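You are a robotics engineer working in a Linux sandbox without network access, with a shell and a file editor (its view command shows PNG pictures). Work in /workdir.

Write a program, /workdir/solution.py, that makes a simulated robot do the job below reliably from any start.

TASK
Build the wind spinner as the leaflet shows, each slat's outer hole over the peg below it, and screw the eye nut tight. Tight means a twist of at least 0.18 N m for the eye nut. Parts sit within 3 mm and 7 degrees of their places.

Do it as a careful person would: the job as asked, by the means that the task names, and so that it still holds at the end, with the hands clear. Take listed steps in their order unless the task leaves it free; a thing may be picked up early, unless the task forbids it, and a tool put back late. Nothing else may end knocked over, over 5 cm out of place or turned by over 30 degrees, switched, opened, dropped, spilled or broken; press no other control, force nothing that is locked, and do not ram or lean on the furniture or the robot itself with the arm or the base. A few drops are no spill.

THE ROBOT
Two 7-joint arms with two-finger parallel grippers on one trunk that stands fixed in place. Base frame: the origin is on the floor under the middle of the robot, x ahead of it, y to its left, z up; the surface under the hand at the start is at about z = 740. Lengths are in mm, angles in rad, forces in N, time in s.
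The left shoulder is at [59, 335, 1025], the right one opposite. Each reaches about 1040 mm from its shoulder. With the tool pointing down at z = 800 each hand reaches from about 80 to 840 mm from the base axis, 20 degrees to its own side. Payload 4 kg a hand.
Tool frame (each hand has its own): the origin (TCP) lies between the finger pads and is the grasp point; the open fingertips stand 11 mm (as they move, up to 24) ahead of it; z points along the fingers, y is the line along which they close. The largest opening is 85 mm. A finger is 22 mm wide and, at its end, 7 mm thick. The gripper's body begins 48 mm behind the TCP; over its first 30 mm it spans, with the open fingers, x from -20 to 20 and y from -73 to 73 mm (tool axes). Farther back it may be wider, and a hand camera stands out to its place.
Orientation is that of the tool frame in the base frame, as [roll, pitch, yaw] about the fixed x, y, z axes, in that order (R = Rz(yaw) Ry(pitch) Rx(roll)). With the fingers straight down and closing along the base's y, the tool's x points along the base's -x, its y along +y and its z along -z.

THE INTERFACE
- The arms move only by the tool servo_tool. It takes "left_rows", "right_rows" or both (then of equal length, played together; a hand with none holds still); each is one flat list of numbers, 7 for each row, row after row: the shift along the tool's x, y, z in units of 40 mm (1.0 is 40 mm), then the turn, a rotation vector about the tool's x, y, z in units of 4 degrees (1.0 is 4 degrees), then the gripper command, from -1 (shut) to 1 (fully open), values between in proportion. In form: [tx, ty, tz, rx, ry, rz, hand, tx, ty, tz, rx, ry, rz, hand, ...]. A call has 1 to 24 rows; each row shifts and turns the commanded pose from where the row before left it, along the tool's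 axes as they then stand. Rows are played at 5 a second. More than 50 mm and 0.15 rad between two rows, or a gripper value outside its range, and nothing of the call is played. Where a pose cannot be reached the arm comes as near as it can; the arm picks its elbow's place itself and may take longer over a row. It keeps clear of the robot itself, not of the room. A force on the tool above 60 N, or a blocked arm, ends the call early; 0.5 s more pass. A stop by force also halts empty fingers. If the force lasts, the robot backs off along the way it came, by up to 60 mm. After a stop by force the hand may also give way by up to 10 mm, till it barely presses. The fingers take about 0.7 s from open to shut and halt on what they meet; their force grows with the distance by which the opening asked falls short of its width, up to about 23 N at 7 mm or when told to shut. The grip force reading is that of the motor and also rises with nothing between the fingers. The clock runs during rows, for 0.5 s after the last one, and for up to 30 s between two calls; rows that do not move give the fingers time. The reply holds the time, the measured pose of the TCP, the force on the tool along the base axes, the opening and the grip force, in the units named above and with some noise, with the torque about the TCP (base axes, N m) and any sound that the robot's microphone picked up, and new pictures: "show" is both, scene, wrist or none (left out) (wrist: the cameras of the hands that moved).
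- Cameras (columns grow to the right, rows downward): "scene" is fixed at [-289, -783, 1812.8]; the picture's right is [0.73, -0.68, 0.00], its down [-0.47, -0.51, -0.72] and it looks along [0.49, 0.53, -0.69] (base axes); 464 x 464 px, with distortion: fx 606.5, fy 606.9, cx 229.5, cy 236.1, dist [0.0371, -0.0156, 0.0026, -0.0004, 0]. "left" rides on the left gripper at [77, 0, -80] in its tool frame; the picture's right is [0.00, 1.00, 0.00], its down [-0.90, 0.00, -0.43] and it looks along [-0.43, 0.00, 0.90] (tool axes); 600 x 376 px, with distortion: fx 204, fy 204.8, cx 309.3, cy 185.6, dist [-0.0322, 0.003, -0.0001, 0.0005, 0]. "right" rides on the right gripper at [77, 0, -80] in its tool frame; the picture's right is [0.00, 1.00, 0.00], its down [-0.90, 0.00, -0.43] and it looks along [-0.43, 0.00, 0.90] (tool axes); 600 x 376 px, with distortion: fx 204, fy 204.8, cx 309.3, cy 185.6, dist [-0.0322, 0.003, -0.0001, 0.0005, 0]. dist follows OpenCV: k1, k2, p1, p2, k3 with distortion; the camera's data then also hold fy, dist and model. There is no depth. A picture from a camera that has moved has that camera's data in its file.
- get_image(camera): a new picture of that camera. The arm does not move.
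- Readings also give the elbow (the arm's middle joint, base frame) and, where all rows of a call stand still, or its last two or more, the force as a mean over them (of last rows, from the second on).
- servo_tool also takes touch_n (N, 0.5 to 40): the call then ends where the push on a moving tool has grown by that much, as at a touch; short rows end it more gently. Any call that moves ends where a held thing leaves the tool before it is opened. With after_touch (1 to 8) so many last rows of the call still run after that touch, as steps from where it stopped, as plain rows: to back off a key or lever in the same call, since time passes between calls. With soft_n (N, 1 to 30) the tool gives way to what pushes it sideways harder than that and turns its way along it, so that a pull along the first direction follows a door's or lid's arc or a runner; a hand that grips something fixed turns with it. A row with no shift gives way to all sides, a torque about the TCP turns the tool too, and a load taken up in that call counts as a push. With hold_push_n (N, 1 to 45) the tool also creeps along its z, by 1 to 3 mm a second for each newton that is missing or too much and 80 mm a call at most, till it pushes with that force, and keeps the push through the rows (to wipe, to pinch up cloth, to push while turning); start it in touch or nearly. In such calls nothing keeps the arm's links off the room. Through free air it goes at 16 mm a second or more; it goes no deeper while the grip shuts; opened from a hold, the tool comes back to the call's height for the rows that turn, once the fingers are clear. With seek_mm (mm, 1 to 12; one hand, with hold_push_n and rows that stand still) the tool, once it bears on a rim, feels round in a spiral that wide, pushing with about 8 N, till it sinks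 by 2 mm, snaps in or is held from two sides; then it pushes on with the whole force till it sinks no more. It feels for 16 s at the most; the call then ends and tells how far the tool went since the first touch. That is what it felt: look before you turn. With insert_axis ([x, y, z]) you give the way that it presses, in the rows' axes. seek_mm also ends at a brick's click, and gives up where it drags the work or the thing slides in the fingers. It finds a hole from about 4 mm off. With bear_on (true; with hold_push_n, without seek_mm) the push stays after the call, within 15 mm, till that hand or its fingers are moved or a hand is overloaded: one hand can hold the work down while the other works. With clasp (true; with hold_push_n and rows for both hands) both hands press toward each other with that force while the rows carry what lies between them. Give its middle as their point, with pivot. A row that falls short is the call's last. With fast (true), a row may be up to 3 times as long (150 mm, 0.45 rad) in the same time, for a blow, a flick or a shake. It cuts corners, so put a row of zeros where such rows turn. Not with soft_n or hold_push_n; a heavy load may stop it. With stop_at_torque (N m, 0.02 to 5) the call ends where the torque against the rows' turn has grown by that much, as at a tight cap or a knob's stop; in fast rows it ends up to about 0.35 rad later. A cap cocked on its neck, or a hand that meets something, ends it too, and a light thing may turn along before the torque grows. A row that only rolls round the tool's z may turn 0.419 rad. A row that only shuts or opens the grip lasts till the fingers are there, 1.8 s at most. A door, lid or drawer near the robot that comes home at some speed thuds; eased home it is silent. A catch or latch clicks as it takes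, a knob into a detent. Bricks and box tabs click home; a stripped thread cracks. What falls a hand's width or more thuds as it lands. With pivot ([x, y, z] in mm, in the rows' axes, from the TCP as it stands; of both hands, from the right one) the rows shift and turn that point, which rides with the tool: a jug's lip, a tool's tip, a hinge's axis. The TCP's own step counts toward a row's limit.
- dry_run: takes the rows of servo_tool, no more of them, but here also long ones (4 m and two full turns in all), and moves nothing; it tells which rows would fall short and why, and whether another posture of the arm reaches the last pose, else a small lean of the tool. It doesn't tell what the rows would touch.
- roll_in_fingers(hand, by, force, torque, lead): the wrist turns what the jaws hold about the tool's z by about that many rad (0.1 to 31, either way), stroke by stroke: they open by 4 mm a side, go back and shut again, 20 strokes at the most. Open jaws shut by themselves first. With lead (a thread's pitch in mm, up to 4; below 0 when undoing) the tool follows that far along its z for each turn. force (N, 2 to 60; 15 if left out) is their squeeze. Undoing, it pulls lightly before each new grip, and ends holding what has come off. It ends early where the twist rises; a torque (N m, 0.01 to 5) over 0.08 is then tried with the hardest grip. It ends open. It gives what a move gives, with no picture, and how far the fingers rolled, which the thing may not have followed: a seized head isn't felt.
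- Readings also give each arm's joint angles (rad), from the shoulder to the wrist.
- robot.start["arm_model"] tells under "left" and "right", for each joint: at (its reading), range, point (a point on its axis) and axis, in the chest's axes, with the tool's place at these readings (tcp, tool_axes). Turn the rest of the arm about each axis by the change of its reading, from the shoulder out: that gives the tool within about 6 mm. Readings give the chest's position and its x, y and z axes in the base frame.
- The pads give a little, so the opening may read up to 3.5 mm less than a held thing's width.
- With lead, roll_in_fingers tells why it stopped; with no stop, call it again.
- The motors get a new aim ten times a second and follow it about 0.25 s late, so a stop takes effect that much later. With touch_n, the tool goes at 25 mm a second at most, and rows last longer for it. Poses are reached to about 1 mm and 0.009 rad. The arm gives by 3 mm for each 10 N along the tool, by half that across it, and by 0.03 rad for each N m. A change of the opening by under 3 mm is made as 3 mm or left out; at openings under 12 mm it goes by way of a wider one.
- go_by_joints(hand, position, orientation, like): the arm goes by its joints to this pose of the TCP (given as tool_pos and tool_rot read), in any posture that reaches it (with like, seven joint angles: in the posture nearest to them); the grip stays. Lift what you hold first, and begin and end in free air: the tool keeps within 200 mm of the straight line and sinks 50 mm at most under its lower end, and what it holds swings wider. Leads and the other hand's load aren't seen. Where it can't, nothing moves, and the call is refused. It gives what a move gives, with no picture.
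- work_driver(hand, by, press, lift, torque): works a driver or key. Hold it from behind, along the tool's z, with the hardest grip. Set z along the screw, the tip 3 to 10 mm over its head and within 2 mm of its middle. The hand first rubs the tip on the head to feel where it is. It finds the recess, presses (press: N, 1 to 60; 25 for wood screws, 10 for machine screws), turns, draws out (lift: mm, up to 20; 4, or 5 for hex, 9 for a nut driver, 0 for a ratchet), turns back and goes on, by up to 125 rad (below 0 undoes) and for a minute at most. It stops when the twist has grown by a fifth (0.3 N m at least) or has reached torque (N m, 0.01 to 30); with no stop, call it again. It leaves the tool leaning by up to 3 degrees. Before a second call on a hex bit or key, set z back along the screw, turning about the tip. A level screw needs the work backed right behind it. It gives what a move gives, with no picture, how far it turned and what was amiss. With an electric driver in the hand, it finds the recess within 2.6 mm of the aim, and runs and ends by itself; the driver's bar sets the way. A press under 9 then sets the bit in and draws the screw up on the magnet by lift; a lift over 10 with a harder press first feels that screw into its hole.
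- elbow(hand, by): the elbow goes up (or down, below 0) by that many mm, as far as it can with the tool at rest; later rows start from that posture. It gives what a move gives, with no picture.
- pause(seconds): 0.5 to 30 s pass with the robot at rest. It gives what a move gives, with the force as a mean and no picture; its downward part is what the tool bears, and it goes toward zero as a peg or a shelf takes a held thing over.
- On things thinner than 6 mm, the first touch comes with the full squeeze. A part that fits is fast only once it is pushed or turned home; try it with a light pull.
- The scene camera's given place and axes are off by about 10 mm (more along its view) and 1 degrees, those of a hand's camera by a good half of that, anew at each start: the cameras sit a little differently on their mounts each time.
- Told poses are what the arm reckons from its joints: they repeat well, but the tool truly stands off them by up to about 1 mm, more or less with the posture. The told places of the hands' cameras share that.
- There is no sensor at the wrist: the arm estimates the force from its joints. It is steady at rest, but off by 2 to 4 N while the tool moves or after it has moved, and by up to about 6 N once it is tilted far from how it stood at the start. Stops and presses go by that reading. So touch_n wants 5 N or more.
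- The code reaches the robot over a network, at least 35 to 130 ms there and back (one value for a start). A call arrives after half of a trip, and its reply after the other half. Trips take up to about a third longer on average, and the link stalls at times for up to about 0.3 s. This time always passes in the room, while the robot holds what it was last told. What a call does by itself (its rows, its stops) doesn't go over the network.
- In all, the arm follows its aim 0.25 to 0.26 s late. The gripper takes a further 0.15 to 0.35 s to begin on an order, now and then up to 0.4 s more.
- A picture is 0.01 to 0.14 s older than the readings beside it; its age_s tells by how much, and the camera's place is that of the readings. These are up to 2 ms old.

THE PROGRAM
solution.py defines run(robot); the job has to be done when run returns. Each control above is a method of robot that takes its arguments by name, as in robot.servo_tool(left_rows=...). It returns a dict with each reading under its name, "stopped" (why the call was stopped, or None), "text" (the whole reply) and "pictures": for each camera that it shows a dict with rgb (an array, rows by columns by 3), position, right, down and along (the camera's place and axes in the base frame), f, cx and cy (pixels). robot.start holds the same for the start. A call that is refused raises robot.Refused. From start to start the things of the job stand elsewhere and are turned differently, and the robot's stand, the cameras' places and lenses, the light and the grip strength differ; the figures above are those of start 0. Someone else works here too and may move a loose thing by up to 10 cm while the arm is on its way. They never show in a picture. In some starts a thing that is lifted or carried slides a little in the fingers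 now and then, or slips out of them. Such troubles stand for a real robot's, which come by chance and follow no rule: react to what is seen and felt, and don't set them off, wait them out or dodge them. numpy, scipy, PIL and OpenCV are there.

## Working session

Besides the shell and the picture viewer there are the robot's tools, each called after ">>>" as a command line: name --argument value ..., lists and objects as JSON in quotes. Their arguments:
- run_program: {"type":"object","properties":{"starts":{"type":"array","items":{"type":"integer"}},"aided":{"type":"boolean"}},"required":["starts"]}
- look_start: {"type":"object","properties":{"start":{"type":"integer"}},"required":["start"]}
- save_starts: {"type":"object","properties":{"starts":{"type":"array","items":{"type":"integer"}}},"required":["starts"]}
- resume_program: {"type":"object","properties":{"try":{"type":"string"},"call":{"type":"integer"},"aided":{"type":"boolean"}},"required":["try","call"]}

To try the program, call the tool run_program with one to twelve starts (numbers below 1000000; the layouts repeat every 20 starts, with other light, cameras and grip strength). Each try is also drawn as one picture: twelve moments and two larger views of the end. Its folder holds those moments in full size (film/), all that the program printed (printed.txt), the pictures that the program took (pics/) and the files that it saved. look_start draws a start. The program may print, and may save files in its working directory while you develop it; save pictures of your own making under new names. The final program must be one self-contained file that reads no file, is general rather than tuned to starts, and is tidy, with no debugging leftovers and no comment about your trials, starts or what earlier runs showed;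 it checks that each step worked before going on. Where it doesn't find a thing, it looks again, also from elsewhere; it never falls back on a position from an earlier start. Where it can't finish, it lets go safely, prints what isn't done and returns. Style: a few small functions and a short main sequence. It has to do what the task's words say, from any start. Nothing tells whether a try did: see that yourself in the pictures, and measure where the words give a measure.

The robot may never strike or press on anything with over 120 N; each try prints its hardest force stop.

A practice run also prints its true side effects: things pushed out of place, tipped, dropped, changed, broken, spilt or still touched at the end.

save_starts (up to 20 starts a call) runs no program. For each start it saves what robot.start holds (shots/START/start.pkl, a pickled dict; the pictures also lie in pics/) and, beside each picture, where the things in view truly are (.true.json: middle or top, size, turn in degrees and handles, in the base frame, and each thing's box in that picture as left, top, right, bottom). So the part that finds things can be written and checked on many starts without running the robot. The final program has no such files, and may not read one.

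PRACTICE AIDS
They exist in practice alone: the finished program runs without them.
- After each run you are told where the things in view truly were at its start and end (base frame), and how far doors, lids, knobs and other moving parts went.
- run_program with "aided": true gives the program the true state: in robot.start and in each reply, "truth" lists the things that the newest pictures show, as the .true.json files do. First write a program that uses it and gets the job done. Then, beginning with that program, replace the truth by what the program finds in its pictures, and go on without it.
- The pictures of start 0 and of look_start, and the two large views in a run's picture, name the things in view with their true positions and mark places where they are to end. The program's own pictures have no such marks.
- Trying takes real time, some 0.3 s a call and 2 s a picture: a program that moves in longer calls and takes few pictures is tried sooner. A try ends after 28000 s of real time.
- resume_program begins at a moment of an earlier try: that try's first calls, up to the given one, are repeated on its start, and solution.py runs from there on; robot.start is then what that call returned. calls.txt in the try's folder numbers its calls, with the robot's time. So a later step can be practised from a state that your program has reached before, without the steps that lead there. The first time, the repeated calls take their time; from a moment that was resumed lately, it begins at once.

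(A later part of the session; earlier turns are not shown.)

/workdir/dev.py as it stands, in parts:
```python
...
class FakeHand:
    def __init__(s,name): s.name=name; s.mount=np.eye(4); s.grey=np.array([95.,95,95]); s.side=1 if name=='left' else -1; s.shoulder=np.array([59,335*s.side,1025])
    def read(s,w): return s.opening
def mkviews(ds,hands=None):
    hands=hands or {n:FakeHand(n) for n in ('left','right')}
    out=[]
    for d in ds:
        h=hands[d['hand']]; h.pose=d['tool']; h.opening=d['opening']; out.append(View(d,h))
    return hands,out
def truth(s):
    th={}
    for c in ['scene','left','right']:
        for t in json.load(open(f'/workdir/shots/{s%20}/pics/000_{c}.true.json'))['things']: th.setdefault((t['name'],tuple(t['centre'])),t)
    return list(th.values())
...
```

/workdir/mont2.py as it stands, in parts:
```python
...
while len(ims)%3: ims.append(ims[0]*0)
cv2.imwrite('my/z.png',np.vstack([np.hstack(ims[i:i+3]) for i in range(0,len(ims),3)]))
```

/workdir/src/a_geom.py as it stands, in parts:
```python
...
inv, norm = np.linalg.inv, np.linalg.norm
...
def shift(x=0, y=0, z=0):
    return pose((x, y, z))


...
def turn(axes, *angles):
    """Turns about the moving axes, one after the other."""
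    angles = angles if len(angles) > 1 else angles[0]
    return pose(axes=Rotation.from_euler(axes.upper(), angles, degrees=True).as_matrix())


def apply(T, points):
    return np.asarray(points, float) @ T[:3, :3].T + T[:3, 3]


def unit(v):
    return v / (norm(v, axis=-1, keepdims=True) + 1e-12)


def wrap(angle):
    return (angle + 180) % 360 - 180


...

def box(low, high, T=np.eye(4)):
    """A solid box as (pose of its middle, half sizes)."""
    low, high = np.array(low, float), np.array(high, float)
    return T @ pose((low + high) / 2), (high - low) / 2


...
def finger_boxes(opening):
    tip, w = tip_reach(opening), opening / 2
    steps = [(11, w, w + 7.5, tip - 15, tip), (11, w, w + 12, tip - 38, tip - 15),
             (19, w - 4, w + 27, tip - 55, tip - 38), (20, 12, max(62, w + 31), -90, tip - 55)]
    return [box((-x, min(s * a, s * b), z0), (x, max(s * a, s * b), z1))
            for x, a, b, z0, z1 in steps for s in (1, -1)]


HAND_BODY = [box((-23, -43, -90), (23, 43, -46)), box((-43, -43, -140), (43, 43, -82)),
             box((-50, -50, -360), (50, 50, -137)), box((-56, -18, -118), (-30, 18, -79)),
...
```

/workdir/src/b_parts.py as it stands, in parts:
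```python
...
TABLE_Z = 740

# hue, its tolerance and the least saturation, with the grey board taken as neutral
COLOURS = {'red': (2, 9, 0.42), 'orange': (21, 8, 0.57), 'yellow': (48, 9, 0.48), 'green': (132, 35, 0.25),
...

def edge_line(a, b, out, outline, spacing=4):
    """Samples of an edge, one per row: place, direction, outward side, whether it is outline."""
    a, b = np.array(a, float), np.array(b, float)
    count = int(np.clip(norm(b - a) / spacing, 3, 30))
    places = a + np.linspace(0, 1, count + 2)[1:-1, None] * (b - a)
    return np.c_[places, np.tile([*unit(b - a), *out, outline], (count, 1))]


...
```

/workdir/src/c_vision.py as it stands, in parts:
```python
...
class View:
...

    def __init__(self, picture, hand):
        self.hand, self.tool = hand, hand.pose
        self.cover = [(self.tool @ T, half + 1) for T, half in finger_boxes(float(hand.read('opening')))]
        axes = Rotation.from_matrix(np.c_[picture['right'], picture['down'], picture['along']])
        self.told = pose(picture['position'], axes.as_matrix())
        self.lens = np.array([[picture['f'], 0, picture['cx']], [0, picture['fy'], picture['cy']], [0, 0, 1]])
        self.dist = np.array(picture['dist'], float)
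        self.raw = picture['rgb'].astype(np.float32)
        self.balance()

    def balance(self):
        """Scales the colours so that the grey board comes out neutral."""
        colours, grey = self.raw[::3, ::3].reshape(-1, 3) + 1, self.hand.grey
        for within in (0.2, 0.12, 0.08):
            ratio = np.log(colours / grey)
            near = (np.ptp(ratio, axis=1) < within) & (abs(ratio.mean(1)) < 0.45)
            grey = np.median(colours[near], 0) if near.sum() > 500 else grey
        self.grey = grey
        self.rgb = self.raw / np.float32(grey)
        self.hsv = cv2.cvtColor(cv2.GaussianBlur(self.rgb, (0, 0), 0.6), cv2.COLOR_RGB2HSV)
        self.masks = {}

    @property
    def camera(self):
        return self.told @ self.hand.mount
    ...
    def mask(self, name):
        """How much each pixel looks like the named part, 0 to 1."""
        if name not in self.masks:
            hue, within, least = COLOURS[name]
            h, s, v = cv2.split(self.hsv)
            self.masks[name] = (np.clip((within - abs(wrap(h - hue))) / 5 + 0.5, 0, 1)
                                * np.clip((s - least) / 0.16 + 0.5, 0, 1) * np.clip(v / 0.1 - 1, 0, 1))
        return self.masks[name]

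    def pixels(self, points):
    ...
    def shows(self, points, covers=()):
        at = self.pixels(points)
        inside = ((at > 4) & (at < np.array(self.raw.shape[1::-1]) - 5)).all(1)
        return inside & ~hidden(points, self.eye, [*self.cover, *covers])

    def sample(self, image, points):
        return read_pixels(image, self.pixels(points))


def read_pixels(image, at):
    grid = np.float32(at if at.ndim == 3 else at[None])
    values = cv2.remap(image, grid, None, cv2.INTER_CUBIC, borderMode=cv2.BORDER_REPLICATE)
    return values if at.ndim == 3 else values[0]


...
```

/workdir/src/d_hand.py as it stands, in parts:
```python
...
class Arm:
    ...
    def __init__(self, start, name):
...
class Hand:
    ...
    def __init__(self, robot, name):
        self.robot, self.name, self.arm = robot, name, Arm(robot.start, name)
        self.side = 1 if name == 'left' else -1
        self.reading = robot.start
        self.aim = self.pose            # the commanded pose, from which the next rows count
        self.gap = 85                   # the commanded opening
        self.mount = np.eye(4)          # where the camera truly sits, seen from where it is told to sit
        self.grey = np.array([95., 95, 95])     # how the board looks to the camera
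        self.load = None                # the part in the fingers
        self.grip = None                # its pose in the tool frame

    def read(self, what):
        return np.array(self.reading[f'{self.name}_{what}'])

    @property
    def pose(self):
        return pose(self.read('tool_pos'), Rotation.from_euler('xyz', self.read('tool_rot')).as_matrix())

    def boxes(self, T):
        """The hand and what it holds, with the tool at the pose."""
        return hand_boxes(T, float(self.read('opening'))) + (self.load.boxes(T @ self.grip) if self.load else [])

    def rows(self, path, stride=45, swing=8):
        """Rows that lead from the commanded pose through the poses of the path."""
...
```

```bash
cd /workdir; mkdir -p surv; for k in $(seq 20 39); do cp runs/01[345]_start$k/log.pkl surv/$((k-20)).pkl; done
cat > leaf.py <<'EOF'
from dev import *
out=[]
for k in range(20):
    hands,V=mkviews(pickle.load(open(f'surv/{k}.pkl','rb')))
    L=[t for t in truth(k) if 'leaflet' in t['name']][0]
    T=shift(L['centre'][0]-96,L['centre'][1],741)@turn('y',27)
    u,w=np.meshgrid(np.linspace(210,-210,350),np.linspace(297,0,248))
    P=apply(T,np.c_[0*u.ravel(),u.ravel(),w.ravel()])
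    best=np.zeros(len(P)); im=np.zeros((len(P),3))
    for v in V:
        d=v.eye-P; q=v.shows(P,[box((-20,-40,-90),(20,40,-48),v.tool)])*(-unit(d)@T[:3,0])/norm(d,axis=1)**2
        c=read_pixels(v.rgb,v.pixels(P).reshape(248,350,2)).reshape(-1,3)
        im[q>best]=c[q>best]; best=np.maximum(best,q)
    im=(255*np.clip(im.reshape(248,350,3)/2.0,0,1)).astype(np.uint8)[:,:,::-1].copy(); cv2.putText(im,str(k),(300,20),0,0.7,(0,0,255),2); out.append(im)
cv2.imwrite('my/z.png',np.vstack([np.hstack(out[i:i+5]) for i in range(0,20,5)]))
EOF
python leaf.py
```

```text
(no output)
```

View /workdir/my/z.png

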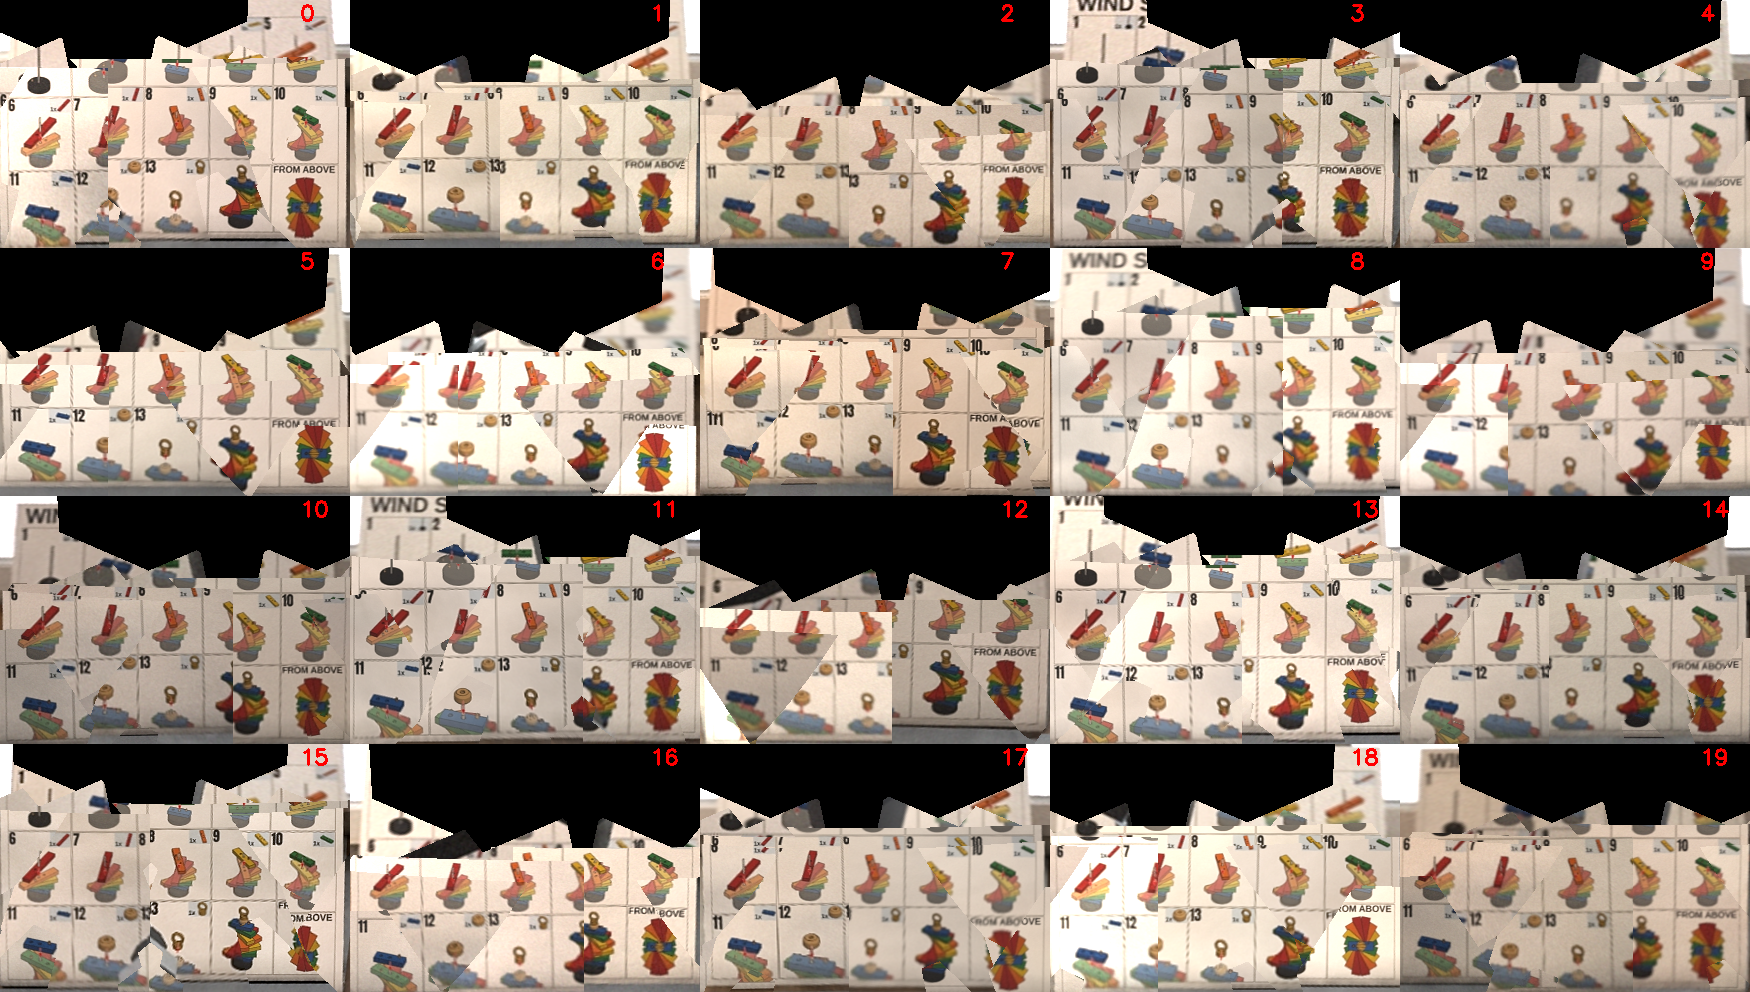

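```bash
cd /workdir; python - <<'EOF'
s=open('src/c_vision.py').read()
a=s.index('    def __init__(self, picture, hand):'); b=s.index('    @property\n    def camera')
s=s[:a]+'''    def __init__(self, picture, hand):
        self.hand, self.tool = hand, hand.pose
        self.cover = [(self.tool @ T, half + 1) for T, half in [*finger_boxes(float(hand.read('opening'))), PALM]]
        axes = Rotation.from_matrix(np.c_[picture['right'], picture['down'], picture['along']])
        self.told = pose(picture['position'], axes.as_matrix())
        self.lens = np.array([[picture['f'], 0, picture['cx']], [0, picture['fy'], picture['cy']], [0, 0, 1]])
        self.dist = np.array(picture['dist'], float)
        self.rgb = picture['rgb'].astype(np.float32)
        hand.grey = self.board_colour()
        self.rgb /= np.float32(hand.grey)
        self.hsv = cv2.cvtColor(cv2.GaussianBlur(self.rgb, (0, 0), 0.6), cv2.COLOR_RGB2HSV)
        self.masks = {}

    def board_colour(self):
        """How the grey board comes out in this picture."""
        points = self.hand.ground[self.shows(self.hand.ground)]
        colours = self.sample(self.rgb, points).clip(1) if len(points) else np.zeros((0, 3))
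        grey = self.hand.grey
        for within in (0.35, 0.15, 0.08):
            near = np.ptp(np.log(colours / grey), axis=1) < within
            grey = np.median(colours[near], 0) if near.sum() > 40 else grey
        return grey

'''+s[b:]
s=s.replace("self.raw.shape","self.rgb.shape")
s=s.replace('''            hue, within, least = COLOURS[name]
            h, s, v = cv2.split(self.hsv)
            self.masks[name] = (np.clip((within - abs(wrap(h - hue))) / 5 + 0.5, 0, 1)
                                * np.clip((s - least) / 0.16 + 0.5, 0, 1) * np.clip(v / 0.1 - 1, 0, 1))
''','''            hue, within, least, most, darkest, brightest = COLOURS[name]
            h, s, v = cv2.split(self.hsv)
            margins = [(within - abs(wrap(h - hue))) / 5, (s - least) / 0.16, (most - s) / 0.16,
                       (v - darkest) / 0.1, (brightest - v) / 0.3]
            self.masks[name] = np.prod([np.clip(margin + 0.5, 0, 1) for margin in margins], 0)
''')
open('src/c_vision.py','w').write(s)
s=open('src/a_geom.py').read()
s=s.replace("HAND_BODY = [box((-23, -43, -90), (23, 43, -46)), box(","PALM = box((-23, -43, -90), (23, 43, -46))\nHAND_BODY = [PALM, box(")
s=s.replace('''def box(low''','''def grid(xs, ys, z):
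    return np.stack([*np.meshgrid(xs, ys, indexing='ij'), np.full((len(xs), len(ys)), z)], -1).reshape(-1, 3)


def box(low''')
open('src/a_geom.py','w').write(s)
s=open('src/b_parts.py').read()
a=s.index('# hue, its'); b=s.index('def edge_line')
s=s[:a]+'''# hue and its tolerance, range of saturation, range of brightness; the grey board counts as neutral and 1
COLOURS = {'red': (2, 9, 0.42, 2, 0.15, 9), 'orange': (21, 8, 0.57, 2, 0.15, 9), 'yellow': (48, 9, 0.48, 2, 0.15, 9),
           'green': (132, 35, 0.25, 2, 0.15, 9), 'blue': (218, 18, 0.33, 2, 0.15, 9),
           'nut': (42, 10, 0.40, 2, 0.15, 9), 'bead': (32, 9, 0.22, 0.6, 0.4, 9), 'peg': (32, 14, 0.2, 0.58, 0.5, 9),
           'board': (0, 200, -1, 0.2, 0.6, 1.5), 'foot': (0, 200, -1, 0.28, -1, 0.82)}


'''+s[b:]
open('src/b_parts.py','w').write(s)
s=open('src/d_hand.py').read()
s=s.replace("""        self.load = None ""","""        self.ground = grid(range(300, 580, 8), range(-330, 330, 8), TABLE_Z + 15)      # points on the board
        self.load = None """)
open('src/d_hand.py','w').write(s)
s=open('dev.py').read()
s=s.replace("s.side=1 if","s.ground=grid(range(300, 580, 8), range(-330, 330, 8), TABLE_Z + 15); s.side=1 if")
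open('dev.py','w').write(s)
EOF
cat > t2.py <<'EOF'
from dev import *
XS,YS=np.arange(160,800,4.),np.arange(-640,640,4.)
def votes(views,names,z):
    P=grid(XS,YS,z); tot=np.zeros((len(names),len(P))); W=np.zeros(len(P))
    for v in views:
        w=v.shows(P)*(unit(v.eye-P)[:,2]/norm(v.eye-P,axis=1)*300)**2
        at=v.pixels(P).reshape(len(XS),len(YS),2)
        for i,n in enumerate(names): tot[i]+=w*read_pixels(v.mask(n),at).ravel()
        W+=w
    return (tot/(W+0.05)).reshape(len(names),len(XS),len(YS))
rows=[]
for k in map(int,sys.argv[1:]):
    hands,V=mkviews(pickle.load(open(f'surv/{k}.pkl','rb')))
    print(k,[v.grey.round().astype(int).tolist() for v in V][::2])
    t=time.time(); a=votes(V,['red','green','blue','orange','yellow','nut','bead','board'],764); b=votes(V,['foot'],773); print(time.time()-t)
    rows.append(np.hstack([np.dstack([a[2],a[1],a[0]]),np.dstack([0*a[0],a[4],a[3]]),np.dstack([a[6],a[5],a[5]]),np.dstack([a[7]]*3),np.dstack([b[0]]*3)]))
cv2.imwrite('my/z.png',(255*np.vstack(rows).clip(0,1)).astype(np.uint8))
EOF
python t2.py 0 2 3 6 7 9 12 16 18 19
```

```text
Traceback (most recent call last):
  File "/workdir/t2.py", line 14, in <module>
    print(k,[v.grey.round().astype(int).tolist() for v in V][::2])
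             ^^^^^^
AttributeError: 'View' object has no attribute 'grey'
```

View /workdir/my/z.png

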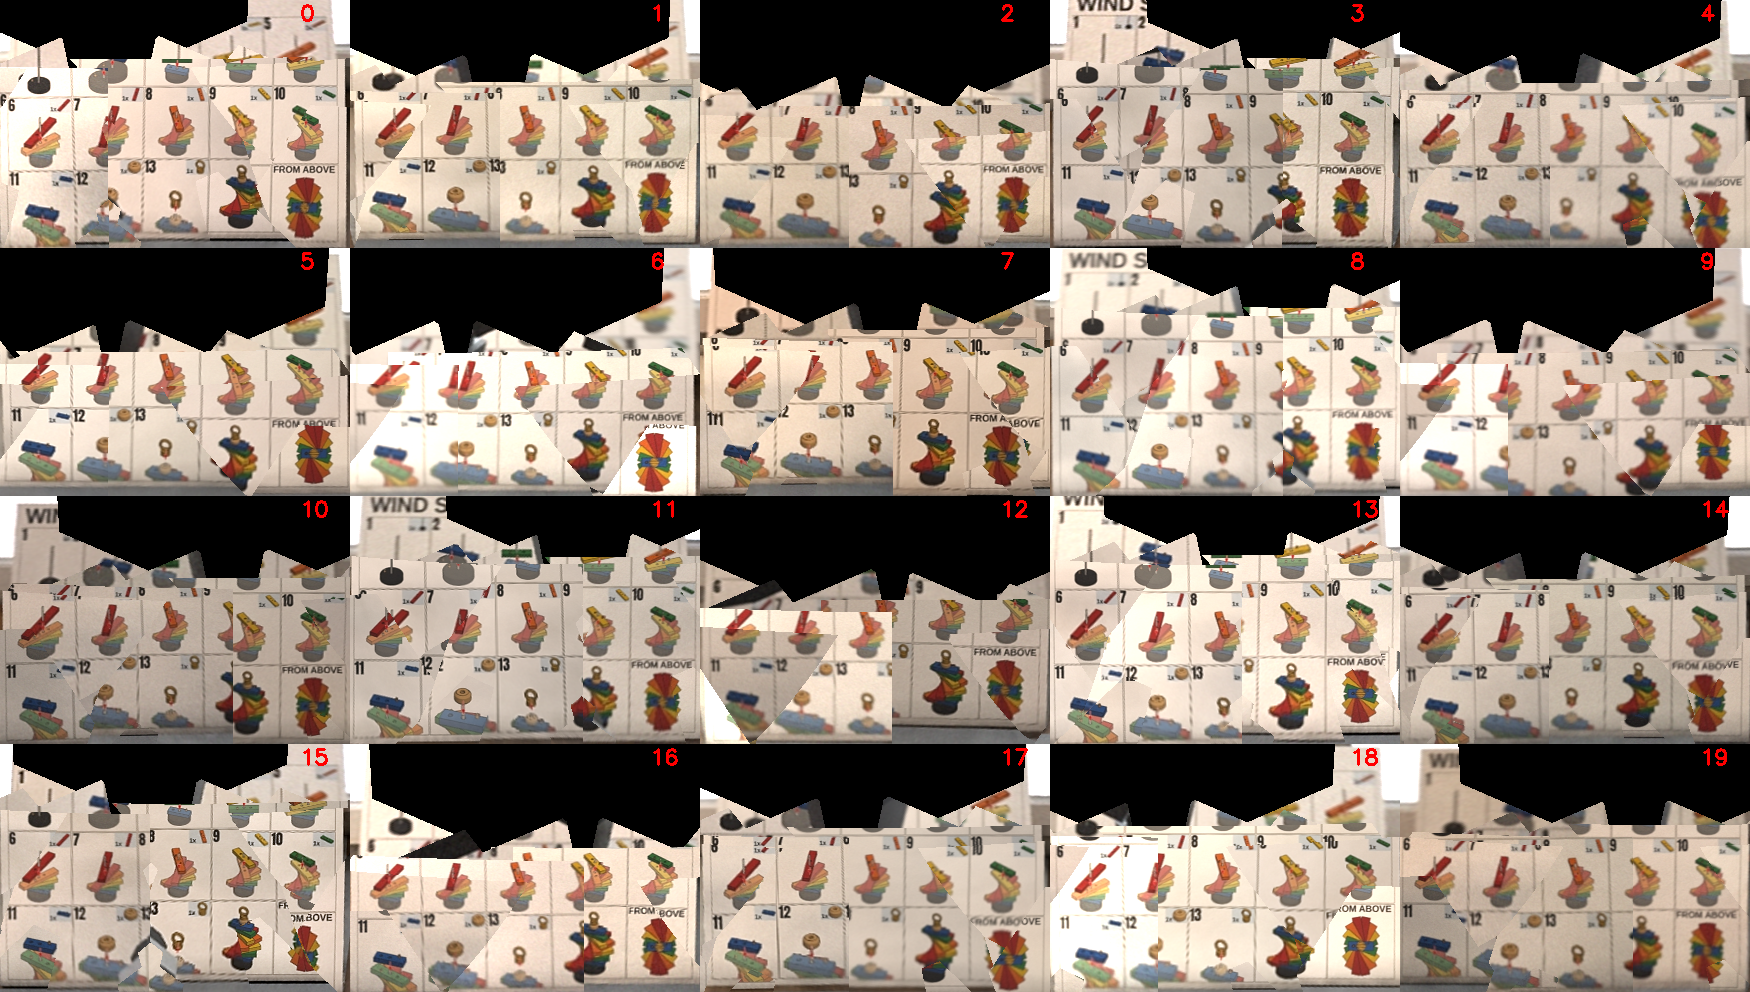

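```bash
cd /workdir; sed -i '/v.grey.round/d' t2.py; python t2.py 0 2 3 6 7 9 12 16 18 19 | tail -1
```

```text
4.460458993911743
```

View /workdir/my/z.png

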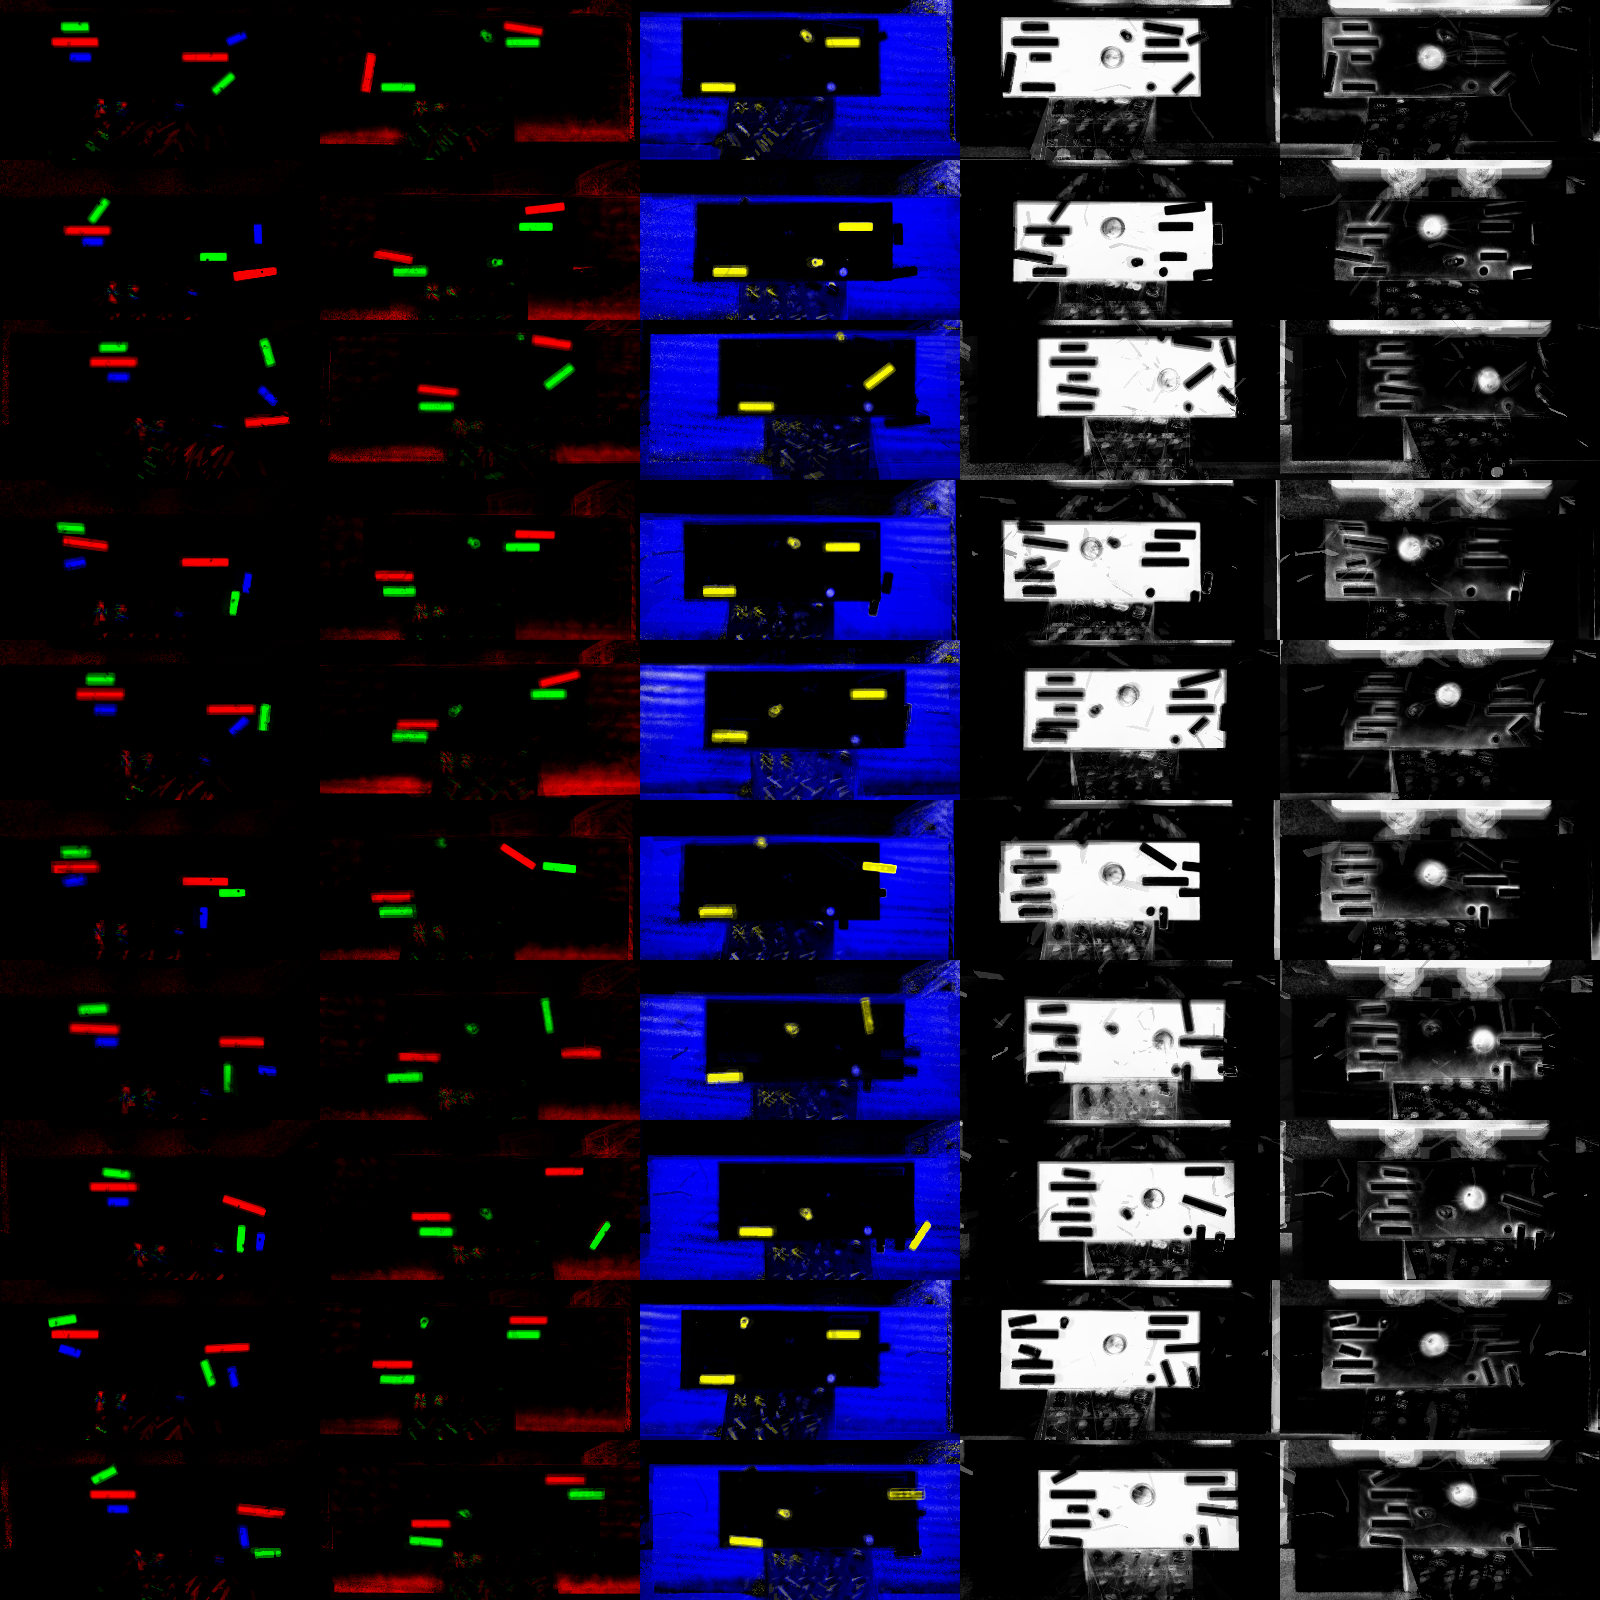

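```bash
cd /workdir; cat > t3.py <<'EOF'
from dev import *
rows=[]
for k in map(int,sys.argv[1:]):
    hands,V=mkviews(pickle.load(open(f'surv/{k}.pkl','rb')))
    t=[t for t in truth(k) if 'nut' in t['name']][0]; c=np.array([t['centre']])
    V=sorted([v for v in V if v.shows(c)[0]],key=lambda v:norm(v.eye-c))[:5]
    r=[]
    for v in V:
        p=v.pixels(c)[0]; g=np.stack(np.meshgrid(np.linspace(-24,24,168),np.linspace(-24,24,168)),-1)+p
        r+=[(255*np.clip(read_pixels(v.rgb,g)/2.8,0,1)**.8).astype(np.uint8)[:,:,::-1],np.dstack([(255*read_pixels(v.mask('nut'),g).clip(0,1)).astype(np.uint8)]*3)]
    rows.append(np.hstack(r+[r[0]*0]*(10-len(r))))
cv2.imwrite('my/z.png',np.vstack(rows))
EOF
python t3.py 0 3 7 9 12 15
```

```text
(no output)
```

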